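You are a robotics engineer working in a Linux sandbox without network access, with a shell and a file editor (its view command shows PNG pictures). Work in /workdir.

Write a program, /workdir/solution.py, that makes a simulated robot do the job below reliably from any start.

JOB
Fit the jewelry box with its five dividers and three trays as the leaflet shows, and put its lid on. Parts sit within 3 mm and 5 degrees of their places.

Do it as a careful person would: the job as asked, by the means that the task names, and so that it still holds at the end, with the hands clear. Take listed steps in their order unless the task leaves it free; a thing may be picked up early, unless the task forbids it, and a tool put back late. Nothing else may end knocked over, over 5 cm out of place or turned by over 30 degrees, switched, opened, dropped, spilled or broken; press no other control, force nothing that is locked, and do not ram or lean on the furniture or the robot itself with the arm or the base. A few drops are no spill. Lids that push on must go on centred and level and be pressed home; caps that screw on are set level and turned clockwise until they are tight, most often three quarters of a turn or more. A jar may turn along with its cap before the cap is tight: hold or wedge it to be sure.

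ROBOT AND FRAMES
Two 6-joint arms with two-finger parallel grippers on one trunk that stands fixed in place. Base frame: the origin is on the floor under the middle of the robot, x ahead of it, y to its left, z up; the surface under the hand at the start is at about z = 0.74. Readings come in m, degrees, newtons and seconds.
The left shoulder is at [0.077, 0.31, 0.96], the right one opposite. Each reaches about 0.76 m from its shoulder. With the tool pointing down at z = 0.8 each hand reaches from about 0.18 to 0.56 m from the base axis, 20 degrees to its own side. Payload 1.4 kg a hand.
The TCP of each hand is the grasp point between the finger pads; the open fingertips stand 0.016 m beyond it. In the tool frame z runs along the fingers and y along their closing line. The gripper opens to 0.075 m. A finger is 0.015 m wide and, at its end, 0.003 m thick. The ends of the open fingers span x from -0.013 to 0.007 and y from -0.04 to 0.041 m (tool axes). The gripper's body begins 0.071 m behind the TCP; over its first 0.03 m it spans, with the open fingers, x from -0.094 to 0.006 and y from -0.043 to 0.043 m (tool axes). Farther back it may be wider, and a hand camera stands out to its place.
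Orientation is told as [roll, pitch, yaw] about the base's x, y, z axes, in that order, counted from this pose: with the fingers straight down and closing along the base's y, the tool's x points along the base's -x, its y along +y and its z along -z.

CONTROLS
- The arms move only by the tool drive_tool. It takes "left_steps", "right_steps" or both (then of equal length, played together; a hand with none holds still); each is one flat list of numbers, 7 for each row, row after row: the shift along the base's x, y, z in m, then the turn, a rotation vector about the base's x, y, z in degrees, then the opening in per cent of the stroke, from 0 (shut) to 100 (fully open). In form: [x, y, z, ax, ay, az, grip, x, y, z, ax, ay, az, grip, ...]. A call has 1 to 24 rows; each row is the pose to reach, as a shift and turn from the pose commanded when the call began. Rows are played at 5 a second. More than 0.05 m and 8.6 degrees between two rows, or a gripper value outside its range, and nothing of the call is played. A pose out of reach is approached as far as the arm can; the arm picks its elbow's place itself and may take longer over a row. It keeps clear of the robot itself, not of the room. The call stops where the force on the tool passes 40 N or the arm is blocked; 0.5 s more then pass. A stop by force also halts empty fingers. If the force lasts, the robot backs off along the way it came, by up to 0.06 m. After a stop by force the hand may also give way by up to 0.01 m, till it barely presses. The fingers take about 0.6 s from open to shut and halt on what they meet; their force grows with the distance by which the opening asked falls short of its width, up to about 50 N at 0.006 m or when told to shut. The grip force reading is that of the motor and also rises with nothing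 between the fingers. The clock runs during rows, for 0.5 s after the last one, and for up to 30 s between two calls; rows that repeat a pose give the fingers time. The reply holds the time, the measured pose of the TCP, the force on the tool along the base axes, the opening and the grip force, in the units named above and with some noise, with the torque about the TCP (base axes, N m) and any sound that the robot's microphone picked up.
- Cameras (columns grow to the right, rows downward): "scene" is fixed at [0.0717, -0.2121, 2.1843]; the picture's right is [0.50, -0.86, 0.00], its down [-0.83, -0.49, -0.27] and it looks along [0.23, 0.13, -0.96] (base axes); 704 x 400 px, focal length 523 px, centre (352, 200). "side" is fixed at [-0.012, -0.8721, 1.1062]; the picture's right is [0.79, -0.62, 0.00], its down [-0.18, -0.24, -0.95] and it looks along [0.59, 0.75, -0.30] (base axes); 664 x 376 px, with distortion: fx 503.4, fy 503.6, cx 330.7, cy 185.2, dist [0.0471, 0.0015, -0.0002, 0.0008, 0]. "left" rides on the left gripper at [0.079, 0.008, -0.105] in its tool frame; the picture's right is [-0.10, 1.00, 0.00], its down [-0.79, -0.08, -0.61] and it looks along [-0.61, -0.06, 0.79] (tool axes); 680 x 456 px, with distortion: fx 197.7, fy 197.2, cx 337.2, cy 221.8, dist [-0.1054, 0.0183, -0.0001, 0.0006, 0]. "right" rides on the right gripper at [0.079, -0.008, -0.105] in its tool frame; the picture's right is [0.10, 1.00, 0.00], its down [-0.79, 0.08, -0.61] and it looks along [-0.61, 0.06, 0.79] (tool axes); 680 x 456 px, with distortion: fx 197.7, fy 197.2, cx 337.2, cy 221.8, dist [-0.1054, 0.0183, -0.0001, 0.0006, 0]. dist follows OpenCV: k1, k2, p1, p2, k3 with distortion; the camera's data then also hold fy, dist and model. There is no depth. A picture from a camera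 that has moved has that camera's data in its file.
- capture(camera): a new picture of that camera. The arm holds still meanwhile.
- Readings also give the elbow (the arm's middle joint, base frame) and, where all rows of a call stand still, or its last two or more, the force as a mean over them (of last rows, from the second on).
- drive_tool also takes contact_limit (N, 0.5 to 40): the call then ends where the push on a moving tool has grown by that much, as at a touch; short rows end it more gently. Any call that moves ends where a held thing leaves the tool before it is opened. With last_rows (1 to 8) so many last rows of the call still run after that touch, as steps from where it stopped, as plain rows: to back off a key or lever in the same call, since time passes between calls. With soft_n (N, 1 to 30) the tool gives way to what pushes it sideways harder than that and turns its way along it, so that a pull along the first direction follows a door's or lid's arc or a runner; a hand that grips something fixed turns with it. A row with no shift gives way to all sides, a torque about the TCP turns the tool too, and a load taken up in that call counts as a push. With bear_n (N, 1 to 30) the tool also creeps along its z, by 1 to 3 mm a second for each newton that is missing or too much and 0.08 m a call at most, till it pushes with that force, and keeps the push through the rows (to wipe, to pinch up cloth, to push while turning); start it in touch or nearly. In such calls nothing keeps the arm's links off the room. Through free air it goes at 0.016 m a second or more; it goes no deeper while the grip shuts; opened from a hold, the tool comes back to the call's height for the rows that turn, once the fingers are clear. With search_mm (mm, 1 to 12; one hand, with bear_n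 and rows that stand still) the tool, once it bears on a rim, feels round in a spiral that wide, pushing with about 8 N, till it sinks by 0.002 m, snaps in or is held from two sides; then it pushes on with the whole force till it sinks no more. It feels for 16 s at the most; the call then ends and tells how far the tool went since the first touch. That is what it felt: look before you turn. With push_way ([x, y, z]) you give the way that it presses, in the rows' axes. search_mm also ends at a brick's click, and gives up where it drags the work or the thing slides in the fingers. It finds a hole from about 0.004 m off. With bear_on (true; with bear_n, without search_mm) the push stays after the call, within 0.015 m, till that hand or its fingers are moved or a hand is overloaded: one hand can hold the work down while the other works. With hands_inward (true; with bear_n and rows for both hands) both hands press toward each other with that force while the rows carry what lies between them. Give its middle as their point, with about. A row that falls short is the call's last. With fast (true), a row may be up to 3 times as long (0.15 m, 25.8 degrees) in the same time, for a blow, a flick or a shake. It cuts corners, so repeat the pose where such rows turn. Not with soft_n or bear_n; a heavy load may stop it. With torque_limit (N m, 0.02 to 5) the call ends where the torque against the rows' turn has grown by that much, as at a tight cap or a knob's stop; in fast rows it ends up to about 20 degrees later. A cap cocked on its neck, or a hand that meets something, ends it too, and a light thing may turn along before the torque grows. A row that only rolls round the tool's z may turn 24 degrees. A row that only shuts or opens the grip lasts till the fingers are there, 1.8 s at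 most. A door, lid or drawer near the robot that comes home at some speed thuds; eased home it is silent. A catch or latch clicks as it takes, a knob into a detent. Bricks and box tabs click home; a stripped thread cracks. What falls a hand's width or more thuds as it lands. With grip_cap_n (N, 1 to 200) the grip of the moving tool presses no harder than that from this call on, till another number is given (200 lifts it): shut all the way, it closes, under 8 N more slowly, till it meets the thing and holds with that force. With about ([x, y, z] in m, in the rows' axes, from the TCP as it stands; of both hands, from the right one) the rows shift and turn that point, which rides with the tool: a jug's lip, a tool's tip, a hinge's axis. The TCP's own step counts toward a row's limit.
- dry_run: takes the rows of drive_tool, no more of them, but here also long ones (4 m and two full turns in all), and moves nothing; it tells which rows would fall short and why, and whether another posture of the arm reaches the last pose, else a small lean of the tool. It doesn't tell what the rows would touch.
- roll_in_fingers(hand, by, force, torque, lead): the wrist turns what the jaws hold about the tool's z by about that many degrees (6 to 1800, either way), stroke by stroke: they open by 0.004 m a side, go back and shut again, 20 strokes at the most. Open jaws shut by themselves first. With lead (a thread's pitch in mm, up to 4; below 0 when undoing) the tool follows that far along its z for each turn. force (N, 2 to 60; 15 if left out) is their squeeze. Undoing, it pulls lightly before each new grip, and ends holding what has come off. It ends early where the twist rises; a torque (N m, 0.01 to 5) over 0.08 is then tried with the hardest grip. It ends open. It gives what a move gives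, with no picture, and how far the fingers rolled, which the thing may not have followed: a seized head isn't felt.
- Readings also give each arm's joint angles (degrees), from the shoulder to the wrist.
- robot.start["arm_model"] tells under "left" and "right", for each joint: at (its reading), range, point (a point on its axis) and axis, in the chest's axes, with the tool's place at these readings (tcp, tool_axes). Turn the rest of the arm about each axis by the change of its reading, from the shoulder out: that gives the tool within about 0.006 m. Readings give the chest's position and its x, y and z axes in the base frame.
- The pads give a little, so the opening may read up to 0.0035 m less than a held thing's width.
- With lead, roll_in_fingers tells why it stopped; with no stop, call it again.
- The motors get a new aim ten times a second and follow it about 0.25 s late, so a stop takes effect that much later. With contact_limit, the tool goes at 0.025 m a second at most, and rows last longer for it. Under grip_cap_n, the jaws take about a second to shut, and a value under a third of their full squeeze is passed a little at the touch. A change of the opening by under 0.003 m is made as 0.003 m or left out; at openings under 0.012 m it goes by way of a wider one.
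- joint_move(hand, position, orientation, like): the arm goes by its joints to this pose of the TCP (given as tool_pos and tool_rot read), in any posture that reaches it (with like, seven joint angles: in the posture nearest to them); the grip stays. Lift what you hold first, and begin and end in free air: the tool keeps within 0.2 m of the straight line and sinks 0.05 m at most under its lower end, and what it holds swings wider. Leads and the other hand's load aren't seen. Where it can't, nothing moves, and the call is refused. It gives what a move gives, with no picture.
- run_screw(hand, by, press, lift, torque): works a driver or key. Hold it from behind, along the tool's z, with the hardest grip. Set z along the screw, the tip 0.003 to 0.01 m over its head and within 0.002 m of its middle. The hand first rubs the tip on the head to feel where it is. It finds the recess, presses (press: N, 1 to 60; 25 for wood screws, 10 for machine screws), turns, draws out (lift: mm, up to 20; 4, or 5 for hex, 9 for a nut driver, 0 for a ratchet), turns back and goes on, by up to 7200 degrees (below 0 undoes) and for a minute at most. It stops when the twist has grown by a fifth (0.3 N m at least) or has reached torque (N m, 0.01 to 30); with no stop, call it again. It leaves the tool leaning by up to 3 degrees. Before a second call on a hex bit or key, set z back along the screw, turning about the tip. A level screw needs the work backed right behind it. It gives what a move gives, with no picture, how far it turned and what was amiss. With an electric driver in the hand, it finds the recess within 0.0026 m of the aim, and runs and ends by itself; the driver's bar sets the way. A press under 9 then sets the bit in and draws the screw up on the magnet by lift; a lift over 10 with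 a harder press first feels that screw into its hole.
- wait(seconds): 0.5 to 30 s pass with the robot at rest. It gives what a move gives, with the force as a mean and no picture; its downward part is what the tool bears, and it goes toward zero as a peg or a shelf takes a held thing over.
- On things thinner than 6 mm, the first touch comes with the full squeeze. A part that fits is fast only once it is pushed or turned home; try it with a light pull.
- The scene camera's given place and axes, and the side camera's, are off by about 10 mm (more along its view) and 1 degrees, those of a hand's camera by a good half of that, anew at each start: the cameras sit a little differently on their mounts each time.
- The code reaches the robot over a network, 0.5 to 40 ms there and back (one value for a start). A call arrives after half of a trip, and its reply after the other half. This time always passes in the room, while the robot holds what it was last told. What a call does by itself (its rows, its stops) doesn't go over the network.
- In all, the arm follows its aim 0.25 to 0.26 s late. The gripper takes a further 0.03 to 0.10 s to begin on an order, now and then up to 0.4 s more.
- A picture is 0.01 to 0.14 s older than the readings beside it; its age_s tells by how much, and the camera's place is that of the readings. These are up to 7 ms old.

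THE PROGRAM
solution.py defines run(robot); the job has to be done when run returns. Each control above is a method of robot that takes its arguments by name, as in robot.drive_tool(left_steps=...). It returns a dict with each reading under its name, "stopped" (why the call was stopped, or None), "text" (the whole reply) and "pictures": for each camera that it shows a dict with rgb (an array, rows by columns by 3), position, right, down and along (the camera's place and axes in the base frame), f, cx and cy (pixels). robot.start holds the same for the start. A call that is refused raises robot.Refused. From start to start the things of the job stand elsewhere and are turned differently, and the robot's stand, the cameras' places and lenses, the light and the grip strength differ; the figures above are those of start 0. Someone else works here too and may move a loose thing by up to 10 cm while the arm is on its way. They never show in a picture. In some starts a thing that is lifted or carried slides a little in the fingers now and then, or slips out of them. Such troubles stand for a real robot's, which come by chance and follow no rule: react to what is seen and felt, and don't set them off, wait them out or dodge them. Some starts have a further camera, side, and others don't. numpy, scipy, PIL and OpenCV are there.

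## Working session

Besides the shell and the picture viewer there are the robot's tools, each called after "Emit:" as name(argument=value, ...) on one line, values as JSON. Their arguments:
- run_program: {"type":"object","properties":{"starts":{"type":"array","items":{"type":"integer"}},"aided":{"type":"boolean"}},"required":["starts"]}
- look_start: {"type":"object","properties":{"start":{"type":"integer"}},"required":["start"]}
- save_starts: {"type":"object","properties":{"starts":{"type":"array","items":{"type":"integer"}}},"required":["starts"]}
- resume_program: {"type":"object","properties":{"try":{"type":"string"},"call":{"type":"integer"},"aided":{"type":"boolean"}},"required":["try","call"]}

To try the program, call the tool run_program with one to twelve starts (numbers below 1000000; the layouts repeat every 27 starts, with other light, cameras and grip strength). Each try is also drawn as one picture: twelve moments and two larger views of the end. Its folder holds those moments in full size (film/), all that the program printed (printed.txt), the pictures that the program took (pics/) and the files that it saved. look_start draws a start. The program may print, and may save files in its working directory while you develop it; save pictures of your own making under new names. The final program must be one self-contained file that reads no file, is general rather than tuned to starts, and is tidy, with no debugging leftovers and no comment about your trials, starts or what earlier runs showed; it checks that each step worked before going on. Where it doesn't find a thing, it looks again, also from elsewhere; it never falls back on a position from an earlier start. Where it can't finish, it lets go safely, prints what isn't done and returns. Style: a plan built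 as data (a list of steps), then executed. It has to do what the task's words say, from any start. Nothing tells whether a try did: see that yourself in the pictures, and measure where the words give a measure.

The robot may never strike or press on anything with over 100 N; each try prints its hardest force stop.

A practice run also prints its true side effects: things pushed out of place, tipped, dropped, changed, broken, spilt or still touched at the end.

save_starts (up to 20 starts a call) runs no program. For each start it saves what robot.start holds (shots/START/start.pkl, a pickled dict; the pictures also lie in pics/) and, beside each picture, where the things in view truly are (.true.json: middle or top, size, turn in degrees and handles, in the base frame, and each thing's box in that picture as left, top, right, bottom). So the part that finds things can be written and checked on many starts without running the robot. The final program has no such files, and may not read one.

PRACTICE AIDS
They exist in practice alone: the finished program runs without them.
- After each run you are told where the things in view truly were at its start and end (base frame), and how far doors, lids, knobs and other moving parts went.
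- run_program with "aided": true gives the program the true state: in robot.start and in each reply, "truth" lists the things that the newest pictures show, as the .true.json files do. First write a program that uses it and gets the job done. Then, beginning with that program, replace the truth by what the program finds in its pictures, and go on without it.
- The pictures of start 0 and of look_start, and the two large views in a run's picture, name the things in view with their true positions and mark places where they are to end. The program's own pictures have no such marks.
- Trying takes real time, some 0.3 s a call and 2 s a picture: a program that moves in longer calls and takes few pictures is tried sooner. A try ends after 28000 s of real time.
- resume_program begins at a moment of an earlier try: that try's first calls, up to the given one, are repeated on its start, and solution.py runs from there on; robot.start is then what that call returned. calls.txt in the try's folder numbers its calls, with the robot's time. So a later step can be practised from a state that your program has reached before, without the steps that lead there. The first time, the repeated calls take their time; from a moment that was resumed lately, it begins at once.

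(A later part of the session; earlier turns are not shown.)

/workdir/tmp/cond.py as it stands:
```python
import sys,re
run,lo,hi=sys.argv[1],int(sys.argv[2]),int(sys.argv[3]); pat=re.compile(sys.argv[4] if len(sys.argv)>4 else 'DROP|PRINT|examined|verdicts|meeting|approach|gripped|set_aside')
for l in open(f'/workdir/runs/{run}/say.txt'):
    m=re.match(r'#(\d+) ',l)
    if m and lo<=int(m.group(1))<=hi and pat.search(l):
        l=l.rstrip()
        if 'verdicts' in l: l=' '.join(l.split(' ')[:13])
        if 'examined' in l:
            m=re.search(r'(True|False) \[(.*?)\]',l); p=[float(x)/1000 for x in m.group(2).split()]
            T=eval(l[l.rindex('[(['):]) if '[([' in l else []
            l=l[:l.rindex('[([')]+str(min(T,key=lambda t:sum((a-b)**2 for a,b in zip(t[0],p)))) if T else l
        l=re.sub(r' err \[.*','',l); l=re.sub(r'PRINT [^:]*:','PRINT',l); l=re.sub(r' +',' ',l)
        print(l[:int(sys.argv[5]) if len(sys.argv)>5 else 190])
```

```bash
cd /workdir; cat src/g_cell.py
```

```text
# ---------------------------------------------------------------- seeing and planning

FINGERTIPS = shift(z=10 * MM)
SLIDE = spread(2, 0.2, 2, 0.2, 2, 0.2)     # how a thing may slide between the pads, about the fingertips


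def park_pose(hand):
    return flat(0.24, 0.5 * SIDE[hand], 0.97, 20 * SIDE[hand]) @ turn("y", -10) @ DOWN


def hover_height(kind):
    return (kind.ledges[0] + 25) * MM


class Cell:
    """The robot and what it knows of the table."""

    def __init__(self, robot):
        self.robot, self.belief = robot, Belief()
        self.arms = [Arm(robot, hand, self.belief) for hand in SIDE]
        self.things = [Thing(KINDS[name]) for name, count in COUNTS.items() for _ in range(count)]
        self.box, self.box_site = self.things[0], None
        self.rack, = self.of_kind("rack")
        self.failures, self.subject = 0, None   # of the present step, and the part that it is about
        self.scene = Frame(camera_pose(robot.start["pictures"]["scene"]))
        self.belief.reset(self.scene, spread(10, 10, 20, 1.2, 1.2, 1.2))

    def whims(self):
        """Extra costs that make each new attempt at a step choose other grasps and viewpoints."""
        random = np.random.default_rng(self.failures)
        while True:
            yield max(self.failures - 1, 0) * random.random()

    def other(self, arm):
        return self.arms[arm is self.arms[0]]

    def free_arms(self):
        return [arm for arm in self.arms if arm.held is None]

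    def holder(self, thing):
        return next((arm for arm in self.arms if arm.held is thing), None)

    def of_kind(self, *names):
        return [thing for thing in self.things if thing.kind.name in names]

    def loose(self, *names):
        return [thing for thing in self.of_kind(*names or KINDS) if thing.located and thing.parent is None]

    def bodies(self, but=None):
        return [(thing.shape, thing.T) for thing in self.things if thing.located and thing is not but]

    # -- close looks

    def picture(self, camera):
        return self.robot.capture(camera=camera)["pictures"][camera]

    def calibrate(self, arm):
        picture = self.robot.start["pictures"][arm.hand]
        told = inv(arm.reading(self.robot.start)) @ camera_pose(picture)
        for attempt in range(4):
            arm.camera.local, agreement = camera_mount(picture, told, arm.width)
            arm.view = self.hand_view(arm, picture)
            arm.white = arm.view.white = table_colour(arm.view)
            if agreement > 0.6:
                return
            self.travel(arm, flat(0.28, 0.25 * SIDE[arm.hand], 0.88, -20 * attempt * SIDE[arm.hand]) @ DOWN)
            picture = self.picture(arm.hand)
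        raise Trouble(f"the {arm.hand} camera does not show its fingers")

    def hand_view(self, arm, picture):
        view, other = View(picture, arm.camera), self.other(arm)
        view.cover(gripper_shape(arm.width, with_camera=False), inv(arm.camera.local))
        view.intruders, view.white = [(gripper_shape(other.width), other.tool)], arm.white
        return view

    def shoot(self, *arms):
        """Take pictures with hands' cameras, after reading where the arms have crept to."""
        reply = self.robot.wait(seconds=0.5)
        for arm, picture in [(arm, self.picture(arm.hand)) for arm in arms]:
            arm.follow(reply)
            if arm.has_dropped():
                raise Trouble(f"the {arm.held.kind.name} has slipped out of the fingers")
            arm.view = self.hand_view(arm, picture)

    def edges(self, view, thing, M=None):
        """The edges of a thing that a view should show, at the believed pose or at M in its camera's frame."""
        bodies = self.bodies() + [(shape, frame.T) for shape, frame in view.intruders]
        return visible_edges(view, view.camera.T if M is None else thing.T @ inv(M), thing.shape, thing.T, bodies)

    def search(self, view, thing, rounds=4):
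        """The best fit of a thing in a view within the doubt of its pose; None if too little would show."""
        expected, doubt = inv(view.camera.T) @ thing.T, self.belief.doubt(thing, view.camera)
        fits = []
        for around in (False, True, False, True)[:rounds]:
            M = fits[-1].M if around else expected
            edges = self.edges(view, thing, M)
            if len(edges.points) < 24:
                break
            fits.append(fit_edges(view, edges, expected, doubt, M if around else None))
            if fits[-1].agreement > 0.75 and (around or np.linalg.norm(fits[-1].M[:3, 3] - M[:3, 3]) < 4 * MM):
                break
        return max(fits[1::2] or fits, key=Fit.merit, default=None)

    def unsettle(self, thing):
        """Allow for a thing having slid in the fingers, dropped into the box or been pushed along the table."""
        if self.holder(thing):
            self.belief.loosen(thing, 4 * SLIDE, thing.parent.T @ FINGERTIPS)
        else:
            self.belief.loosen(thing, spread(3, 3, 3, 2, 2, 2) if thing.parent else spread(8, 8, *thing.kind.slack, 6))

    def match(self, arm, thing, confirm=False):
        """Learn a thing's pose from a hand's view. Gives the agreement: 0 if it is not there, None if too little shows.

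        A poor fit widens the search. A view that is only to confirm a plainer one has to deny it flatly for that.
        """
        fit = self.search(arm.view, thing)
        if fit is None:
            return None
        if fit.agreement < 0.8 or fit.surprise > 20:
            if confirm and (fit.agreement > 0.45 or fit.extent < 80):
                return None
            before, holder = self.belief.P.copy(), self.holder(thing)
            if confirm and holder is self.other(arm):   # that hand may have taken one groove of the box for the next
                self.belief.loosen(holder.error, spread(25, 4, 4, 1, 1, 1), pose(thing.T[:3, 3], self.box.T[:3, :3]))
            else:
                self.unsettle(thing)
                arm.stray(2.5 * (holder is not arm))
            wider = self.search(arm.view, thing)
            if wider and wider.agreement > 0.65 and wider.merit() > fit.merit() + 0.12:
                fit = wider
            else:
                self.belief.P = before
        if fit.agreement < 0.58 or fit.surprise > 40:
            return 0
        self.belief.learn(thing, arm.camera, fit.M, fit.information * min(fit.agreement / 0.85, 1) ** 4)
        if thing.parent is None and thing.kind.name not in BOARDS:
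            self.settle(thing)
        return fit.agreement

    def settle(self, thing):
        """Take in that a loose thing does not reach into the table or into a board."""
        points = apply(thing.T, thing.shape.points)
        floor = np.full(len(points), TABLE)
        for board in self.loose(*BOARDS):
            floor[board.gaps(points) < -0.012] = TABLE + board.shape.hi[0, 2]
        sunk, up = (floor - points[:, 2]).max(), np.r_[thing.T[2, :3], 0, 0, 0]
        if sunk > 1.5 * MM:
            self.belief.learn(thing, Frame(), shift(z=sunk - MM) @ thing.T, np.outer(up, up) / (1.5 * MM) ** 2)

    def look(self, arm, *things):
        """Take a picture with a hand's camera and fit the things in it, in their order."""
        self.shoot(arm)
        return {thing: self.match(arm, thing) for thing in things}

    def neighbours(self, thing, T):
        """The other loose things that a close look at the pose T shows as well."""
        return [other for other in self.loose() if other is not thing and other.kind.name != "board"
                and distance(other.T, T) < 0.16]

    # -- finding things

    def sight(self, view, thing, T):
        """Take in the match of a thing's pattern at the pose T."""
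        kind = thing.kind
        height = T[2, 3] - TABLE - kind.stand * MM
        yaw = yaw_of(T) if not thing.located else yaw_of(thing.T) + (yaw_of(T) - yaw_of(thing.T) + 90) % 180 - 90
        seen = flat(*T[:2, 3], TABLE + kind.stand * MM, yaw % 180 - 180 if kind.name in ("box", "rack") else yaw)
        if not (thing.located and is_near(thing.T, seen)):
            self.belief.put(thing, seen, None, spread(100, 100, *kind.slack, 30))
        else:
            self.belief.loosen(thing, spread(3, 3, 0, 0, 0, 2))
        thing.located = True
        ends = np.array([[-0.06, 0, height], [0.06, 0, height]])
        target = view.pixels(apply(inv(view.camera.T) @ seen, ends))
        M = expected = inv(view.camera.T) @ thing.T
        sigma = (6 if kind.name in ("box", *BOARDS) else 2.5) * MM * view.focal[0] / M[2, 3]
        for _ in range(3):
            pixels, motion = view.motion(M, ends)
            M, information = adjust(M, expected, self.belief.doubt(thing, view.camera), motion.reshape(4, 6),
                                    (target - pixels).ravel(), np.full(4, sigma ** -2))
        self.belief.learn(thing, view.camera, M, information)

    def is_racked(self, thing, T):
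        x, y = (inv(self.rack.T) @ T)[:2, 3] / MM
        return any(abs(x) < 20 and abs(y - slot) < 12 for slot in RACK_SLOTS.get(thing.kind.name, ()))

    def promise(self, thing, T):
        """What speaks for a match at T besides its looks: the thing was last there or near, or belongs there."""
        near = 0.15 * (distance(T, thing.T) < 0.015) + 0.1 * (distance(T, thing.T) < 0.15)
        return near + 0.3 * self.is_racked(thing, T) - 0.2 * (abs(T[1, 3]) > 0.58)

    def explains(self, other, thing, T):
        """Whether a match of one thing's pattern at T is just a part of another thing."""
        names = thing.kind.name, other.kind.name
        alongside = set(names) <= set(DIVIDERS) and abs(other.T[:3, 0] @ T[:3, 0]) > 0.97
        boxed = other is self.box and thing.kind.name not in BOARDS
        within = gaps(other.shape, other.level(), T[:3, 3]) < 8 * MM
        return within and (alongside or boxed or names == ("board", "rack"))

    def scan(self, view, things):
        """Find loose things by their patterns; gives those that were not found."""
        missing = list(things)
        for name, group in itertools.groupby(things, lambda thing: thing.kind.name):
            found = spot(view, PATTERNS[name])
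            for thing in group:
                known = [other for other in self.things if other.located and other not in missing]
                rated = [(score + self.promise(thing, T), T) for score, T in found
                         if not any(self.explains(other, thing, T) for other in known)]
                score, T = max(rated, key=lambda match: match[0], default=(0, None))
                if score > ENOUGH.get(name, 0.55):
                    self.sight(view, thing, T)
                    missing.remove(thing)
        return missing

    def lose(self, thing):
        """Forget how a part lies; it is sought as a fallen one."""
        self.belief.put(thing, thing.T, None, spread(50, 50, 50, 30, 30, 30))
        thing.located, thing.fallen = False, True
        thing.lost_at = thing.level() if thing.lost_at is None else thing.lost_at

    def survey(self):
        """Find all loose things from above, and with the hands' cameras those that do not show there."""
        for arm in self.arms:
            self.park(arm)
        view = View(self.picture("scene"), self.scene)
        view.white = table_colour(view)
        lid_fell = any(lid.fallen for lid in self.of_kind("lid"))
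        sought = [thing for thing in self.things if thing.parent is None and not thing.fallen
                  and not is_askew(thing.T) and not (thing is self.box and lid_fell)]
        stood = {thing: thing.T for thing in self.loose(*DIVIDERS) if thing in sought}
        missing = self.scan(view, sought)
        for (x, y), arm in itertools.product(((0.36, 0.3), (0.36, 0.05), (0.3, 0.48)), self.free_arms()):
            if any(thing.kind.name not in BOARDS for thing in missing):
                self.travel(arm, flat(x, y * SIDE[arm.hand], 0.98, 0) @ turn("y", -10) @ DOWN)
                self.look(arm, *(thing for thing in self.loose("box", "rack", "lid") if thing not in missing))
                missing = self.scan(arm.view, missing)
                self.park(arm)
        for thing in missing:
            thing.located = thing.located and thing.kind.name in ("box", *BOARDS)
        for thing, T in stood.items():  # a divider that has left its place may have tipped over
            if thing in missing or distance(thing.T, T) > 0.012 and not self.is_racked(thing, thing.T):
                self.lose(thing)
        for thing in self.things:
            if thing.fallen:
                self.seek(thing, view)

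    def seek(self, thing, overview):
        """Examine the likeliest matches of a fallen thing, from above and in a close view, till it is found."""
        arm, tried = self.peer(thing, thing.lost_at), []
        found = [(0.4, thing.lost_at, thing.lost_at[:3, 3] + UP)]
        for view in [overview, arm.view] if arm else [overview]:
            for other in self.of_kind(*DIVIDERS):
                if other.located:
                    view.cover(other.shape, inv(view.camera.T) @ other.T)
            found += [(score - min(2.5 * distance(T, thing.lost_at), 0.6), T, view.camera.T[:3, 3])
                      for score, T in spot(view, PATTERNS[thing.kind.name])]
        for score, T, eye in sorted(found, key=lambda match: -match[0]):
            if thing.fallen and score > 0 and len(tried) < 4 and not any(is_near(T, other) for other in tried):
                tried.append(T)
                self.examine(thing, T, eye)

    def peer(self, thing, T):
        """Take a close picture of the place T where a thing is sought; gives the arm that did, or None."""
        for arm in sorted(self.free_arms(), key=lambda arm: -SIDE[arm.hand] * T[1, 3]):
            if self.overlook(arm, T):
                self.look(arm, *dict.fromkeys([self.box] + self.neighbours(thing, T)))
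                return arm
        return None

    def lies(self, thing, T, eye):
        """Poses in which a thing may rest on the table or on other things, and show from an eye as its match at T."""
        sight = (T[:3, 3] - eye) / (T[2, 3] - eye[2])
        by_box = self.box.overlaps(thing, T, 0.01)
        pitches = range(-36, 37, 12) if by_box else (-12, 0, 12)
        rolls = range(0, 360, 30) if thing.kind.name in DIVIDERS else pitches
        for roll, pitch, height in itertools.product(rolls, pitches, (0.007, 0.035, 0.06)[:1 + 2 * by_box]):
            S = T @ turn("y", pitch) @ turn("x", roll) @ pose(-thing.shape.bounds.mean(0))
            heights = apply(S, thing.shape.points)[:, 2]
            if height + np.ptp(heights) / 2 < 0.09:
                yield pose(sight * (TABLE + height - heights.min())) @ S

    def is_vacant(self, thing, S):
        """Whether a thing at the pose S would lie mostly outside the table and all other things."""
        cores = apply(S, (thing.shape.lo + thing.shape.hi) / 2)
        sunk = [shape.depth(apply(inv(B), cores)).max(1) > 0 for shape, B in self.bodies(but=thing)]
        return np.any(sunk + [cores[:, 2] < TABLE - 3 * MM], axis=0).mean() < 0.45

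    def weigh(self, thing, S, views):
        """Fit a thing near the pose S to some views in turn: their evidence, the least agreement and the pose."""
        self.belief.put(thing, S, None, spread(4, 4, 4, 8, 3, 3))
        fits = {}
        for view in (*views, views[0]):
            fit = self.search(view, thing)
            if fit:
                fits[view] = fit
                self.belief.learn(thing, view.camera, fit.M, fit.information)
            self.belief.loosen(thing, spread(2, 2, 2, 1, 1, 1))
        return sum(map(Fit.evidence, fits.values())), min((fit.agreement for fit in fits.values()), default=0), thing.T

    def likeliest(self, thing, lies, views):
        """Where some views agree that a thing lies, near one of several poses; None if they do not."""
        verdicts = []
        for first, view in enumerate(views):
            fits = []
            for S in lies:
                self.belief.put(thing, S, None, np.zeros(6))
                self.belief.loosen(thing, spread(6, 6, 9, 0, 0, 0), pose(S[:3, 3]))
                self.belief.loosen(thing, spread(8, 0, 0, 10 if thing.kind.name in DIVIDERS else 4.5, 4.5, 4))
                fits.append(self.search(view, thing, rounds=1))
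            fits = [fit for fit in fits if fit and self.is_vacant(thing, view.camera.T @ fit.M)]
            for fit in sorted(fits, key=Fit.evidence)[-6:]:
                verdicts.append(self.weigh(thing, view.camera.T @ fit.M, views[first:] + views[:first]))
        sound = [(-evidence, S) for evidence, agreement, S in verdicts
                 if evidence > 15 * len(views) and agreement > 0.65 and self.is_vacant(thing, S)]
        return cheapest(sound)

    def examine(self, thing, T, eye):
        """Look at a match at T from both sides, to find out whether it is a fallen thing and how that lies."""
        views, last = [], None
        for side in (-1, 1):
            arm = self.peer(thing, T @ shift(y=0.065 * side))
            if arm:
                last, arm.view.camera = arm, Frame(arm.camera.T)
                views.append(arm.view)
        thing.located = True
        S = self.likeliest(thing, list(self.lies(thing, T, eye)), views)
        if S is not None:
            self.belief.put(thing, S, None, spread(3, 3, 3, 2, 2, 2))
            thing.fallen = self.look(last, thing)[thing] == 0
        if thing.fallen:
            thing.located, thing.local = False, thing.lost_at

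    # -- ways through the air

    def clear_height(self):
        """How high hands and what they hold travel."""
        tops = [thing.top() for thing in self.things if (thing.located or thing.fallen) and not self.holder(thing)]
        return max(tops + [TABLE + BOX_RIM * MM]) + 0.023

    def clearance(self, arm, aims):
        other = self.other(arm)
        balls = other.balls(other.tool.T)
        return min(ball_gap(arm_balls(arm.hand, P), balls) for P in aims)

    def travel(self, arm, T):
        """Go to T over everything; the other arm makes way."""
        if arm.margin(T) < -15:
            raise Trouble(f"the {arm.hand} arm does not reach so far")
        self.rise(arm)
        aims = arm.sweep(T, self.clear_height())
        if self.clearance(arm, aims) < ARMS_APART - 0.005:
            self.park(self.other(arm))
        arm.play(aims)

    def overlook(self, arm, T):
        """Point a hand at a place from well above it, from another side after each failure; False if it is too far."""
        out = arm.outward(T)
        bearing = np.arctan2(out[1], out[0]) / DEG + (0, 0, 35, -35)[self.failures % 4]
        for pitch in range(0, 56, 5):
            P = flat(*T[:2, 3], TABLE + 0.03, bearing) @ turn("y", -pitch) @ DOWN
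            P = P @ shift(z=0.15 / P[2, 2])
            if arm.margin(P) > 3:
                self.travel(arm, P)
                return True
        return False

    def rise(self, arm, way=UP):
        """Raise the hand and what it holds to the clear height, drawing it in where the reach asks for that."""
        up = self.clear_height() - arm.lowest(arm.tool.T)
        if up > 8 * MM:
            lift = way / way[2] * up
            options = [lift - arm.outward(arm.tool.T) * back for back in np.arange(0, 0.12, 0.005)]
            lift = next((option for option in options if arm.margin(pose(option) @ arm.tool.T) > 2), lift)
            arm.draw(lift - UP * arm.lag()[2], 0.02)

    def park(self, arm):
        if np.linalg.norm(arm.tool.T[:3, 3] - park_pose(arm.hand)[:3, 3]) > 0.05:
            self.rise(arm)
            arm.play(arm.sweep(park_pose(arm.hand), self.clear_height()))

    # -- grasps

    def room(self, T, width, but):
        """The least distance of a gripper at T from the table and from all things but one."""
        points = apply(T, gripper_points(round(width, 3)))
        rooms = [-shape.depth(apply(inv(S), points)).max() for shape, S in self.bodies(but) if distance(S, T) < 0.35]
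        return min(rooms + [points[:, 2].min() - TABLE])

    def strain(self, arm, poses):
        """The cost of working at poses near the end of an arm's reach."""
        margin = arm.margin(*poses)
        return np.inf if margin < 2 else max(0, 9 - margin) ** 2 / 12

    def grasps(self, thing, T):
        """The grasps that reach a thing at the pose T, cheapest first."""
        found = []
        choices = itertools.product(self.free_arms(), holds(thing.kind, np.eye(4) if self.holder(thing) else T))
        for (arm, (tool, width, cost)), whim in zip(choices, self.whims()):
            cost += 2 * whim
            for roll in ROLLS.get(thing.kind.name, (0, -4, 4, -8, 8)):
                grasp = Grasp(arm, tool, width, roll, cost + (roll / 6) ** 2)
                P = grasp.taking(T)
                grasp.cost += self.strain(arm, [P, P @ shift(z=-0.06)])
                found.append(grasp)
                if grasp.cost <= cost and not (is_askew(T) and thing.parent is None):
                    break
        return sorted((grasp for grasp in found if grasp.cost < np.inf), key=lambda grasp: grasp.cost)

    def can_take(self, thing, T, grasp, least=1.5 * MM):
        poses = (grasp.taking(T) @ shift(z=-back) for back in (3 * MM * grasp.by_edges, 0.03))
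        return all(self.room(P, grasp.opening(16), thing) > least for P in poses)

    def free_grasp(self, thing, T, least=1.5 * MM):
        """The best grasp that has room at a thing's pose T, or None."""
        return next((grasp for grasp in self.grasps(thing, T) if self.can_take(thing, T, grasp, least)), None)

    def any_grasp(self, thing):
        """The best grasp that has room; with each failure of a step, less room will do if there is no more."""
        rooms = (1.5 * MM, 0, -1.5 * MM, -3 * MM)[:self.failures + 1]
        return next(filter(None, (self.free_grasp(thing, thing.T, least) for least in rooms)), None)

    def putting(self, arm, P, rise):
        """The cost of coming down by `rise` to the tool pose P, with some reach to spare."""
        return self.strain(arm, [P, pose(rise * UP + 0.012 * arm.outward(P)) @ P])

    def transfer(self, thing, T, goal):
        """The best grasp by which a thing at T can be put into the box at a goal, or None."""
        best = None
        for grasp in self.grasps(thing, T):
            for P in (goal @ half @ grasp.tool for half in HALF_TURNS):
                cost = grasp.cost + self.putting(grasp.arm, P, hover_height(thing.kind))
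                if (cost < (best.cost if best else np.inf) and self.can_take(thing, T, grasp)
                        and self.room(P, grasp.opening(8), thing) > 0):
                    best = replace(grasp, cost=cost)
        return best

    def way_round(self, arm, place):
        """A place in the box, turned so that the arm can put what it holds there; None if it cannot."""
        thing, options = arm.held, []
        if abs(apply(thing.local, 0.02 * UP)[0] / MM + 6) > OFF_MIDDLE.get(thing.kind.name, np.inf):
            return None
        for turned in (place @ half for half in HALF_TURNS):
            P = self.box.T @ turned @ inv(thing.local)
            margin = arm.margin(P, shift(z=hover_height(thing.kind)) @ P)
            if margin > 1.5 and self.room(P, arm.grasp.opening(8), thing) > -3 * MM:
                options.append((-margin, turned))
        return cheapest(options)
```

```bash
cd /workdir; cat src/e_arm.py src/f_things.py; cat src/z_dev.py; cat tmp/x_drop.py
```

```text
# ---------------------------------------------------------------- the arms

STROKE = 0.075
STEERING = np.array([0.35] * 5 + [0.7])     # the share of a miss that one step makes up; more makes soft joints hunt
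ARMS_APART = 0.055
GRIPPER_BALLS = MM * np.array([(-44, 0, -190, 45), (-44, 0, -130, 50), (-50, 0, -85, 62), (-5, 0, -85, 50),
                               (40, 0, -120, 30), (82, 0, -112, 32), (-15, 0, -40, 42), (-3, 0, 0, 22)])


class Trouble(Exception):
    """A step did not work out."""


def arm_balls(hand, T):
    """Balls (x, y, z, radius) that enclose an arm whose tool is at T."""
    q = joints_for(hand, T)[0]
    shoulder = shift(0.06, 0.3 * SIDE[hand], 0.96) @ turn("z", -SIDE[hand] * q[0]) @ shift(x=0.02) @ turn("y", q[1])
    forearm = shoulder @ shift(z=UPPER_ARM) @ turn("y", q[2])
    centres = apply(forearm, np.linspace([-0.03, 0, 0], FOREARM, 6))
    return np.r_[np.c_[centres, np.full(6, 0.05)], np.c_[apply(T, GRIPPER_BALLS[:, :3]), GRIPPER_BALLS[:, 3]]]


def ball_gap(a, b):
    return (np.linalg.norm(a[:, None, :3] - b[:, :3], axis=2) - a[:, None, 3] - b[:, 3]).min()


def trunk_gap(T):
    """How far a gripper at T keeps ahead of the robot's trunk, or above it."""
    x, _, z = apply(T, GRIPPER_BALLS[:, :3]).T - GRIPPER_BALLS[:, 3]
    return np.maximum(x - 0.15, z - 0.93).min()


def line(A, B, step, swing=4):
    """Poses on the straight way from A to B."""
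    way = between(A, B)
    count = int(max(np.linalg.norm(way[:3]) / step, np.linalg.norm(way[3:]) / (swing * DEG))) + 1
    return [moved(A, way * k / count) for k in range(1, count + 1)]


class Arm:
    """One arm. Poses are true ones; `read` and `aim` are those of its motors."""

    def __init__(self, robot, hand, belief):
        self.robot, self.hand, self.belief = robot, hand, belief
        self.read = self.aim = self.reading(robot.start)
        self.width = self.opening = robot.start[f"{hand}_gripper_width"]
        self.error = Frame(pose(self.read[:3, 3]))
        self.tool = Frame(pose(R=self.read[:3, :3]), self.error)
        self.camera = Frame(parent=self.tool)
        self.forces = [np.zeros(3)]     # the readings of force since the last glide through free air
        self.held = self.grasp = self.view = self.white = None
        belief.reset(self.error, spread(5, 5, 3, 2.2, 2.2, 3))

    def reading(self, reply):
        R = Rotation.from_euler("xyz", reply[f"{self.hand}_tool_rot"], degrees=True).as_matrix()
        return pose(reply[f"{self.hand}_tool_pos"], R @ DOWN[:3, :3])

    def follow(self, reply):
        """Take in new readings; the error of the pose changes with the way that the arm has gone."""
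        read, self.width = self.reading(reply), reply[f"{self.hand}_gripper_width"]
        step = between(self.read, read)
        way = np.linalg.norm(step[:3]) / 0.2 + np.linalg.norm(step[3:]) / (80 * DEG)
        self.error.local = pose(self.error.local[:3, 3] + step[:3], self.error.local[:3, :3])
        self.read, self.tool.local = read, pose(R=read[:3, :3])
        self.stray(np.sqrt(min(way, 2.5) + 0.005))

    def stray(self, amount):
        """Allow for a change of the error of the pose; the play of the wrist makes much of it."""
        self.belief.loosen(self.error, amount * spread(2.4, 2.4, 2.3, 0.5, 0.5, 0.5))
        self.belief.loosen(self.error, amount * spread(0, 0, 0, 0.7, 0.7, 0), self.tool.T @ shift(z=-0.15))

    def as_read(self, T):
        return pose(T[:3, 3] - self.error.local[:3, 3] + self.read[:3, 3], self.error.local[:3, :3].T @ T[:3, :3])

    def margin(self, *poses):
        """How far the worst of some poses is from the limits of reach, in degrees."""
        return min(min(joints_for(self.hand, T)[1], trunk_gap(T) / MM) for T in map(self.as_read, poses))

    def outward(self, T):
        """The level way from the shoulder to a pose."""
        return unit((T[:3, 3] - [0.06, 0.3 * SIDE[self.hand], 0]) * [1, 1, 0])

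    def balls(self, T):
        return arm_balls(self.hand, self.as_read(T))

    def lowest(self, T):
        """The height of the lowest point of the gripper and of what it holds, with the tool at T."""
        points = np.array([(0, -self.width / 2, 0.017), (0, self.width / 2, 0.017), (0.1, 0, -0.092)])
        if self.held:
            points = np.r_[points, apply(self.held.local, self.held.shape.corners)]
        return apply(T, points)[:, 2].min()

    def has_dropped(self):
        return self.held is not None and self.width < max(self.grasp.width - 3.6 * MM, 0.6 * MM)

    def lag(self):
        return self.aim[:3, 3] - self.read[:3, 3]

    def play(self, aims, **options):
        """Drive through poses of the motors."""
        aims = [P for A, B in zip([self.aim] + aims, aims) for P in line(A, B, 0.048, 8.3)]
        for first in range(0, len(aims), 24):
            part = aims[first:first + 24]
            rows = [[*between(self.aim, T) / np.repeat([1, DEG], 3), 100 * min(self.opening / STROKE, 1)] for T in part]
            reply = self.robot.drive_tool(**{f"{self.hand}_steps": [float(v) for v in np.ravel(rows)]}, **options)
            self.follow(reply)
            self.aim = part[-1]
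            self.forces.append(np.array(reply[f"{self.hand}_force"]))
            if reply["stopped"] or "out of reach" in reply["text"]:
                self.aim = self.read
                raise Trouble(f"the {self.hand} arm stopped: {reply['stopped'] or 'out of reach'}")

    def set_opening(self, opening, **options):
        self.opening = opening
        self.play([self.aim] * 3, **options)

    def sweep(self, T, floor):
        """Poses of the motors on the way to T by the joints, kept as high as its ends or as a floor."""
        start, end = (joints_for(self.hand, P)[0] for P in (self.aim, self.as_read(T)))
        fine = [tool_at(self.hand, q) for q in np.linspace(start, end, 12)]
        steps = np.array([between(a, b) for a, b in zip(fine, fine[1:])]).reshape(-1, 2, 3)
        rows = 11 * (np.linalg.norm(steps, axis=2) / [0.04, 0.13]).max()
        times = np.linspace(0, 1, int((1.9 if self.held else 1.35) * rows) + 3)[1:]
        times = times - 0.3 * np.sin(2 * np.pi * times) / (2 * np.pi)
        poses = [tool_at(self.hand, start + t * (end - start)) for t in times]
        floor = min(floor, self.lowest(self.aim), self.lowest(poses[-1]))
        return [within_limits(self.hand, shift(z=max(0, floor - self.lowest(P))) @ P) for P in poses]

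    def glide(self, T, step=0.008):
        """Go straight to T through free air."""
        self.play(line(self.aim, self.as_read(T), step))
        del self.forces[:-1]

    def draw(self, way, step):
        """Shift the aim, keeping the corrections that it holds."""
        self.play(line(self.aim, pose(way) @ self.aim, step))

    def carry(self, A, B, step):
        """Move the aim as from pose A to pose B, keeping the corrections that it holds."""
        self.play(line(self.aim, moved(self.aim, between(A, B)), step))

    def push(self, way):
        """How hard the tool pushes along a way, beyond what it read in free air."""
        return (np.median(self.forces[:5], axis=0) - self.forces[-1]) @ way

    def lower(self, T, way=-UP, step=1.5 * MM, limit=3.0, patience=0):
        """Feed the tool along a way till it is level with T, steering toward T; False if it is held up first.

        Joints that keep moving one way follow small corrections best, so the feed is steady. Once the
        tool pushes with the limit, it only steers, for as many steps as its patience lasts.
        """
        for _ in range(60):
            miss = between(self.tool.T, T)
            ahead, excess = miss[:3] @ way, self.push(way) - limit
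            patience -= excess > 0
            if ahead < 0.5 * MM or patience < 0:
                break
            miss[:3] -= ahead * way
            feed = min(step, max(ahead, 1.5 * MM)) if excess <= 0 else -min(excess, 3) * 0.3 * MM
            self.play([moved(self.aim, STEERING * miss + np.r_[feed * way, 0, 0, 0])])
        return ahead < 0.5 * MM

    def wiggle(self, size, turns=2):
        """Let the aim circle round where it is, rocking a little."""
        phases = np.linspace(0, 2 * np.pi * turns, 10 * turns + 1)[1:]
        sizes = size * np.minimum(1, np.minimum(phases, phases[-1] - phases) / 1.8)
        self.play([moved(self.aim, s * np.array([np.cos(a), np.sin(a), 0, 0, 0, 7 * np.sin(1.5 * a)]))
                   for a, s in zip(phases, sizes)])


# ---------------------------------------------------------------- the things of the job

@dataclass(frozen=True)
class Kind:
    name: str
    shape: Shape
    stand: float    # height of its foot above the table at the start (mm)
    slack: tuple    # doubt of that height (mm) and of its tilt about x and y (degrees)
    grips: tuple = ()   # fingertip point x, y, z (mm), the tool's yaw, the width held (mm), reluctance
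    pitch: float = 0    # the forward lean of the tool that suits it best
    ledges: tuple = ()  # heights over its place (mm) at which it can catch on the way in
    leeway: tuple = (5, 5, 3)   # how far off it may seem to sit along its axes (mm); grooves and walls hold it closer


TRAY_GRIPS = ((0, 0, 8, 0, 6, 0), *((0, y, 8, 0, 4, 3) for y in both(56)),
              *((x, y, 8, 90, 4, 3) for x in both(27) for y in both(28)))
BOX_GRIPS = tuple((x, y, z, 90 * (y == 0), 11, reluctance) for x, y in ((0, 64.5), (0, -64.5), (94.5, 0), (-94.5, 0))
                  for z, reluctance in ((42, 0), (56, 5)))
KINDS = {kind.name: kind for kind in (
    Kind("box", box_shape(), 0, (0.5, 0.15, 0.15), BOX_GRIPS, 10),
    Kind("rack", rack_shape(), 0, (0.5, 0.15, 0.15)),
    Kind("board", Shape([BOARD]), 0, (0.5, 0.15, 0.15)),
    Kind("long", divider_shape(183, SHORT_GROOVES, (0, 13.1), (13.1, DIVIDER_HEIGHT)), 9, (0.5, 3, 0.3),
         ((0, 0, 9, 0, 6, 0),), 0, (54,)),
    Kind("short", divider_shape(123, LONG_GROOVES, (14.3, DIVIDER_HEIGHT), (0, 14.3)), 9, (0.5, 3, 0.3),
         ((-3, 0, 13, 0, 6, 0),), 0, (54, 28, 14)),
    *(Kind(colour, tray_shape(colour), 5, (4, 4, 6), TRAY_GRIPS, 10, (26, 18), (2.4, 5, 3))
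      for colour in TRAYS),
    Kind("lid", lid_shape(), 6, (4, 2.5, 3), ((0, 0, 16, 0, 14, 0), (0, 0, 16, 90, 60, 2)), 15, (5,), (3.5, 3.5, 3.6)),
)}
COUNTS = {"box": 1, "rack": 1, "board": 1, "long": 2, "short": 3, "red": 1, "green": 1, "blue": 1, "lid": 1}
END_GRIPS = {"long": (56, 70, 82), "short": (52, 45)}
OFF_MIDDLE = {"long": 30, "short": 5}   # how far along a divider the fingers may be from their best place in the box
ROLLS = dict.fromkeys(DIVIDERS, (0, *(side * roll for roll in range(3, 25, 3) for side in (-1, 1))))


class Thing(Frame):
    """Its parent is None while it lies loose, a tool frame while held, and the box once it is put in."""

    def __init__(self, kind):
        super().__init__()
        self.kind, self.shape = kind, kind.shape
        self.located = self.fallen = False
        self.place = self.lost_at = None
        self.troubles = 0

    def level(self):
        """The level pose under its middle, at the height of its pattern."""
        x, y, _ = apply(self.T, self.shape.bounds.mean(0))
        return flat(x, y, TABLE + PATTERNS[self.kind.name][0], yaw_of(self.T))

    def gaps(self, points):
        return gaps(self.shape, self.T, points)

    def overlaps(self, thing, T, margin=0):
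        """Whether another thing at the pose T reaches into this one, seen from above."""
        return self.gaps(footprint(thing.shape, T)).min() < margin

    def top(self):
        return TABLE + 0.14 if self.fallen else apply(self.T, self.shape.corners)[:, 2].max()


@dataclass
class Grasp:
    arm: Arm
    tool: np.ndarray    # the tool's pose in the thing's frame once it is held
    width: float
    roll: float         # how far the tool leans sideways from that pose while it takes the thing
    cost: float

    def taking(self, T):
        tips = shift(z=10 * MM)
        return T @ self.tool @ tips @ turn("x", self.roll) @ inv(tips)

    def opening(self, extra):
        return min(self.width + extra * MM, STROKE)

    @property
    def upright(self):
        """Whether the fingers reach down over the thing from its top."""
        return self.tool[2, 2] < -0.6 and not self.by_edges

    @property
    def by_edges(self):
        """Whether a divider is held from top edge to bottom edge."""
        return abs(self.tool[2, 1]) > 0.3


def grip_pose(x, y, z, yaw, pitch):
    z += 8 * abs(np.sin(pitch * DEG))
    return flat(x * MM, y * MM, z * MM, yaw) @ turn("y", -pitch) @ DOWN @ shift(3 * MM, 0, -16 * MM)


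def rolled(degrees):
    """A divider's turn about its middle line."""
    middle = shift(z=DIVIDER_HEIGHT / 2 * MM)
    return middle @ turn("x", degrees) @ inv(middle)


def holds(kind, T):
    """The ways to hold a kind of thing that rests at T: (tool pose in its frame, width, cost)."""
    frame, grips, roll = np.eye(4), kind.grips, roll_of(T)
    if kind.name in DIVIDERS and abs(roll) > 30:
        # One that has tipped over is taken across, near an end, so that the other hand can take its middle.
        frame = rolled(-roll if abs(roll) < 150 else 180)
        corners = apply(inv(frame), kind.shape.corners) / MM
        z = corners[:, 2].min() + (2.2 if abs(roll) < 150 else 12)
        grips = [(side * x, 0, z, 0, np.ptp(corners[:, 1]), 0) for x in END_GRIPS[kind.name] for side in (-1, 1)]
        grips += [(-3, *grips[0][1:5], -3)] * int(abs(roll) < 60)
    for (x, y, z, yaw, width, cost), half, pitch in itertools.product(grips, HALF_TURNS, range(0, 51, 5)):
        tool = frame @ half @ grip_pose(x, y, z, yaw, pitch)
        in_the_way = grips is not kind.grips and x < -10
        yield tool, width * MM, cost + 4 * in_the_way + ((pitch - kind.pitch) / 15) ** 2


def is_askew(T):
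    return T[2, 2] < np.cos(12 * DEG)


def footprint(shape, T, step=0.012):
    """Points round the foot of a shape's bounding box."""
    (x0, y0, _), (x1, y1, _) = shape.bounds
    corners = np.array([[x0, y0, 0], [x1, y0, 0], [x1, y1, 0], [x0, y1, 0], [x0, y0, 0]])
    sides = [np.linspace(a, b, int(np.linalg.norm(b - a) / step) + 2) for a, b in zip(corners, corners[1:])]
    return apply(T, np.concatenate(sides + [np.zeros((1, 3))]))


def gaps(shape, T, points):
    """The level distances of points from a shape's bounding box (negative inside)."""
    return (abs(apply(inv(T), points)[..., :2]) - shape.bounds[1, :2]).max(-1)



# ======== dev hooks
import pickle, time, sys, os, traceback
np.set_printoptions(precision=1, suppress=True, linewidth=200)
U6 = spread(1, 1, 1, 1, 1, 1)
class Tap:
    def __init__(s, r):
        s.r, s.start, s.Refused, s.n, s.truth, s.log, s.t = r, r.start, r.Refused, 0, {}, [], 0
    def __getattr__(s, name):
        if name.startswith('__'): raise AttributeError(name)
        def call(**k):
            if time.time() - T0 > 2700: raise TimeoutError('dev cap')
            s.n += 1; r = getattr(s.r, name)(**k); s.t = r.get('time_s', s.t); s.last = r
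            tr = r.get('truth') or []
            s.truth = tr['things'] if isinstance(tr, dict) else tr
            s.log.append((name, k, {a: b for a, b in r.items() if a != 'pictures'}))
            if r.get('stopped') or 'sound' in r.get('text', '').lower() or 'hear' in r.get('text', '').lower(): say('!!', r['stopped'], [l for l in r['text'].splitlines() if 'sound' in l.lower() or 'hear' in l.lower()])
            return r
        return call
TAP = None; T0 = time.time()
OUT = []
def say(*a):
    OUT.append(' '.join(['#%d' % TAP.n] + [str(x) for x in a]))
    if TAP.__class__.__name__ != 'Tap': __builtins__['print'](OUT[-1]) if isinstance(__builtins__, dict) else __builtins__.print(OUT[-1])
    else: open('say.txt', 'a').write(OUT[-1] + '\n')
_print = print
def print(*a, **k):
    if TAP.__class__.__name__ == 'Tap': say('PRINT', *a); _print('#%d' % TAP.n, *a, **k)
    else: _print(*a, **k)
def wrap(cls, name, before=None, after=None):
    f = getattr(cls, name)
    def g(s, *a, **k):
        if before: before(s, *a, **k)
        r = f(s, *a, **k)
        if after: after(s, r, *a, **k)
        return r
    setattr(cls, name, g)
    for i, st in enumerate(PLAN):
        if st[1] is f: PLAN[i] = (st[0], g, st[2])
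FITS = []
_fe = fit_edges
def fit_edges(view, edges, expected, doubt, around=None):
    f = _fe(view, edges, expected, doubt, around); FITS.append((edges, f, expected)); return f
class Dump(pickle.Pickler):
    def persistent_id(s, o):
        if isinstance(o, type) and o.__name__ in ('Worker', 'Arm', 'Frame', 'Belief', 'Thing', 'Grasp', 'View', 'Tap'): return 'class', o.__name__
        if isinstance(o, Kind): return 'kind', o.name
        if isinstance(o, Shape): return 'shape', next(k for k in KINDS if KINDS[k].shape is o)
        if isinstance(o, Tap): return 'tap', ''
class Load(pickle.Unpickler):
    def persistent_load(s, p): return {'class': lambda n: globals()[n], 'kind': KINDS.get, 'shape': lambda n: KINDS[n].shape, 'tap': lambda n: TAP}[p[0]](p[1])
def snapshot(s, tag):
    views = [a.view for a in s.arms]
    for a in s.arms: a.view = None
    os.makedirs('snap', exist_ok=True)
    with open('snap/%s_%04d.pkl' % (tag, TAP.n), 'wb') as f: Dump(f).dump(s)
    for a, v in zip(s.arms, views): a.view = v
_pic = Cell.picture
def picture(s, camera):
    p = _pic(s, camera); snapshot(s, 'snap'); return p
Cell.picture = picture
_search = Cell.search
def search(s, view, thing, **k):
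    f = _search(s, view, thing, **k)
    SEARCH.append('-' if f is None else '%.2f/%d/s%.0f' % (f.agreement, len([e for e, g, _ in FITS if g is f][0].points), f.surprise)); return f
Cell.search = search
_match = Cell.match
def match(s, arm, thing, **k):
    SEARCH.clear(); r = _match(s, arm, thing, **k)
    NOTE.append(arm.hand[0].upper() + ':' + thing.kind.name + ('X' if r == 0 else ' ' if r else '?') + '>'.join(SEARCH))
    return r
Cell.match = match
NOTE = []; SEARCH = []; GOAL = [None]
def rel(s, thing):
    return between(GOAL[0], inv(s.box.T) @ thing.T) / U6
TRUE = {'long': 'long', 'short': 'short', 'red': 'red', 'green': 'green', 'blue': 'blue', 'lid': 'jewelry box lid'}
def err(s, thing):
    b = [x for x in TAP.truth if x['name'] == 'jewelry box']; c = [x for x in TAP.truth if x['name'].startswith(TRUE[thing.kind.name])]
    if not b or not c: return ''
    mid = apply(thing.T, thing.shape.bounds.mean(0)) - apply(s.box.T, s.box.shape.bounds.mean(0))
    d = min((np.subtract(x['centre'], b[0]['centre']) for x in c), key=lambda d: np.linalg.norm(d - mid))
    y = b[0]['yaw'] + 180 * round((yaw_of(s.box.T) - b[0]['yaw']) / 180)
    return 'ERR %s' % ((mid @ s.box.T[:3, :3] - d @ turn('z', y)[:3, :3]) / MM)
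def noted(name):
    f = getattr(Worker, name)
    def g(s, *a):
        NOTE.clear(); FITS.clear()
        try: return f(s, *a)
        finally: say(name, ' '.join(NOTE), *(['rel', rel(s, a[0]), err(s, a[0])] if name == 'watch' else []))
    setattr(Worker, name, g)
noted('look'); noted('watch')
def a_exam(s, r, t, T, eye): say('examined', t.kind.name, 'at', T[:2, 3] / MM, t.located, apply(t.T, t.shape.bounds.mean(0)) / MM, 'tilt %.0f' % (np.arccos(min(1, t.T[2, 2])) / DEG), NOTE[-1:], err(s, t), [(x['centre'], x['tilt']) for x in TAP.truth if x['name'].startswith(TRUE[t.kind.name])])
VERDICTS = []
wrap(Cell, 'weigh', None, lambda s, r, *a: VERDICTS.append(r))
def a_likely(s, r, t, lies, views):
    say('verdicts', len(lies), len(views), ' '.join('%.0f/%.2f(r%.0f p%.0f z%.0f)' % (e, a, roll_of(S), np.arcsin(S[2, 0]) / DEG, apply(S, t.shape.bounds.mean(0))[2] / MM) for e, a, S in sorted(VERDICTS, key=lambda v: -v[0])[:7])); VERDICTS.clear(); FITS.clear()
wrap(Cell, 'likeliest', None, a_likely)
wrap(Cell, 'examine', lambda s, t, *a: snapshot(s, 'exam'), a_exam)
wrap(Worker, 'meeting', None, lambda s, r, g: say('meeting none') if r is None else say('meeting', g.hand, r[0][:3, 3] / MM, joints_for(g.hand, r[0])[0], 'taker', joints_for(r[1].arm.hand, r[1].taking(r[0] @ g.held.local))[0], 'gap %.0f' % (ball_gap(g.balls(r[0])[:-2], r[1].arm.balls(r[1].taking(r[0] @ g.held.local))[:-2]) / MM)))
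def b_seat(s, arm, place, *a): GOAL[0] = place; snapshot(s, 'seat')
wrap(Worker, 'recover', lambda s: GOAL.__setitem__(0, None))
wrap(Worker, 'seat', b_seat, lambda s, r, *a: GOAL.__setitem__(0, None))
def b_put(s, *a): GOAL[0] = None; say('==== put_in', a, 't=%.0f real=%.0f' % (TAP.t, time.time() - T0)); snapshot(s, 'step')
def true_rel(s, *_):
    if not TAP.truth: return
    b = [x for x in TAP.truth if x['name'] == 'jewelry box']
    if b:
        B = flat(*b[0]['centre'][:2], TABLE, b[0]['yaw'])
        say('truth', [(x['name'][:5], *(apply(inv(B), np.array(x['centre'])) / MM).round(1).tolist(), x['tilt']) for x in TAP.truth if x is not b[0] and np.hypot(*np.subtract(x['centre'], b[0]['centre'])[:2]) < .08])
wrap(Worker, 'put_in', b_put, true_rel)
wrap(Worker, 'approach', lambda s, t, g: say('approach', t.kind.name, g.arm.hand, 'pitch %.0f roll %d w %.1f cost %.1f' % (np.arccos(-g.tool[2, 2]) / DEG, g.roll, g.width / MM, g.cost), t.T[:3, 3] / MM, '%.0f' % yaw_of(t.T)))
wrap(Worker, 'grip', None, lambda s, g, t, c: say('gripped w %.1f' % (g.arm.width / MM), 'miss', as_step(inv(g.taking(t.T)) @ g.arm.tool.T) / U6, 'err', between(g.arm.read, g.arm.tool.T) / U6))
wrap(Worker, 'set_aside', lambda s, t, *a, **k: say('set_aside', t.kind.name))
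wrap(Worker, 'sees_hold', None, lambda s, r, a: say('hold', as_step(inv(FINGERTIPS) @ a.held.local @ a.grasp.tool @ FINGERTIPS) / U6, 'w %.1f' % (a.width / MM)))
wrap(Worker, 'slide_box', lambda s, B: say('slide', s.box.T[:2, 3] / MM, '%.0f' % yaw_of(s.box.T), '->', B[:2, 3] / MM, '%.0f' % yaw_of(B)), lambda s, r, B: say('box at', s.box.T[:3, 3] / MM, '%.0f' % yaw_of(s.box.T)))
wrap(Cell, 'survey', None, lambda s, r: say('survey', ' '.join('%s(%.0f,%.0f,%.0f)' % (t.kind.name, *t.T[:2, 3] / MM, yaw_of(t.T)) if t.located else t.kind.name + '?' for t in s.things if t.parent is None)))
TRACE = []
def a_play(a, r, aims, **k):
    if GOAL[0] is not None and a.held: d = rel(WORKER[0], a.held); TRACE.append('%.1f,%.1f,%.1f|%.1f f%.1f' % (d[0], d[1], d[2], d[5], a.push(-UP)))
wrap(Arm, 'play', None, a_play)
def a_lower(a, r, *x, **k):
    if GOAL[0] is not None and a.held and (VERBOSE or not r or k.get('patience')): say('   lower', r, len(TRACE), ' ; '.join(TRACE[-(7 if k.get('patience') else 2):]), 'F', np.array(TAP.last.get(a.hand + '_force', 0)))
    TRACE.clear()
wrap(Arm, 'lower', None, a_lower)
wrap(Arm, 'wiggle', lambda *a: say('   wiggle'))
WORKER = [None]; VERBOSE = False
wrap(Worker, '__init__', None, lambda s, r, *a: WORKER.__setitem__(0, s))
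_run = run
def run(robot):
    global TAP
    TAP = Tap(robot)
    try: _run(TAP)
    except Exception as e: say(traceback.format_exc()); print('CRASH', repr(e)[:150])
    finally: pickle.dump(TAP.log, open('log.pkl', 'wb')); print('end t=%.0f real=%.0f' % (TAP.t, time.time() - T0))
DROP = {'long': 0.25, 'short': 0.25, 'red': 0.35, 'green': 0.35, 'blue': 0.35, 'lid': 0.5}
_seat = Worker.seat; DROPPED = set(); RNG = np.random.default_rng()
def seat(s, arm, place, drift):
    t = arm.held
    if t.kind.name in DROP and t not in DROPPED and RNG.random() < DROP[t.kind.name]:
        DROPPED.add(t)
        goal = s.box.T @ shift(z=hover_height(t.kind)) @ place @ inv(t.local)
        aims = arm.sweep(goal, s.clear_height())
        k = int(RNG.uniform(0.0, 1.0) ** 2 * len(aims))
        if s.clearance(arm, aims) < ARMS_APART: s.park(s.other(arm))
        if k: arm.play(aims[:k])
        P = arm.tool.T @ turn('x', RNG.uniform(-12, 12)) @ turn('y', RNG.uniform(-10, 10))
        if arm.margin(P) > 1: arm.glide(P)
        say('DROP', t.kind.name, k, 'of', len(aims), 'at', t.T[:3, 3] / MM)
        arm.set_opening(min(arm.width + 0.012, STROKE)); arm.draw(0.03 * UP - 0.02 * arm.outward(arm.tool.T), 0.02); arm.set_opening(0)
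        raise Trouble('dropped on purpose')
    DROPPED.add(t)
    return _seat(s, arm, place, drift)
Worker.seat = seat
```

```bash
cd /workdir; python tmp/cond.py 039_start169 280 775 'PRINT|DROP|approach|gripped|hold|meeting|examined|set_aside' | cut -c1-220 | head -90
```

```text
#282 hold [ 0.4 0. -1.6 -0. 0. -0. ] w 5.4
#286 DROP short 13 of 21 at [445.3 139.4 825.1]
#289 PRINT dropped on purpose
#304 examined short at [490. 137.5] True [489.3 144. 744.1] tilt 91 ['L:short 1.00/106/s0'] ERR [1. 0.5 0.1] ([0.484, 0.141, 0.743], 90)
#304 approach short left pitch 0 roll 0 w 6.0 cost 0.0 [463.3 388.8 749. ] 88
#322 gripped w 5.3 miss [ 0.4 -0.5 0.8 -0.2 -0.1 -0.1]
#326 hold [ 0.3 -0. -0.5 0.5 -0.1 -0. ] w 5.3
#327 DROP short 0 of 21 at [460.5 388.6 824.7]
#330 PRINT dropped on purpose
#345 examined short at [495. 385.] True [498.6 388.2 761.9] tilt 77 ['L:short 1.00/80/s0'] ERR [ 1.5 0.6 -1.5] ([0.489, 0.388, 0.762], 90)
#345 approach short left pitch 0 roll 0 w 6.0 cost 0.3 [559.1 386.9 749.4] 89
#365 gripped w 5.3 miss [-0.4 0.2 1.2 -0.1 0.1 -0.2]
#369 hold [ 0.3 0.3 -1. 0.9 0. -0. ] w 5.3
#439 approach short left pitch 91 roll 0 w 27.7 cost 0.0 [502. 136.1 744.3] 54
#457 gripped w 27.0 miss [ 0.8 -1.1 1.9 0.3 0.1 0. ]
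#461 hold [-0.8 -0.2 -2.1 0.1 -0.1 0.2] w 27.0
#461 meeting left [ 291.8 -192.5 937.5] [ 60.8 26.1 122.2 -36.4 62.7 -100.3] taker [ 6. 10.5 102.8 64.5 70.1 6.3] gap 45
#465 approach short right pitch 0 roll 0 w 6.0 cost 0.0 [ 340.7 -196.6 911. ] -179
#499 gripped w 4.4 miss [ 1.7 -1.6 1.2 0.2 -0.3 -0.1]
#506 hold [-0.8 1.2 -4. 1.9 0.6 0.1] w 4.4
#698 PRINT the short does not go down
#705 hold [ 3.9 -0.1 -31.5 -1.1 -1.9 -0.8] w 4.4
#705 set_aside short
#705 PRINT there is no room to put the short down
#706 set_aside short
#706 PRINT there is no room to put the short down
#707 set_aside short
#707 PRINT there is no room to put the short down
#708 set_aside short
#708 PRINT there is no room to put the short down
#709 set_aside short
#709 PRINT there is no room to put the short down
#710 set_aside short
#710 PRINT there is no room to put the short down
#711 set_aside short
#711 PRINT there is no room to put the short down
#712 set_aside short
#712 PRINT there is no room to put the short down
#713 set_aside short
#713 PRINT there is no room to put the short down
#714 set_aside short
#714 PRINT there is no room to put the short down
#715 set_aside short
#715 PRINT there is no room to put the short down
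#715 set_aside short
#773 PRINT fit the middle short divider; fit the left short divider; put the red tray on the left; put the green tray in the middle; put the blue tray on the right; put the lid on
#773 PRINT end t=919 real=1525
```

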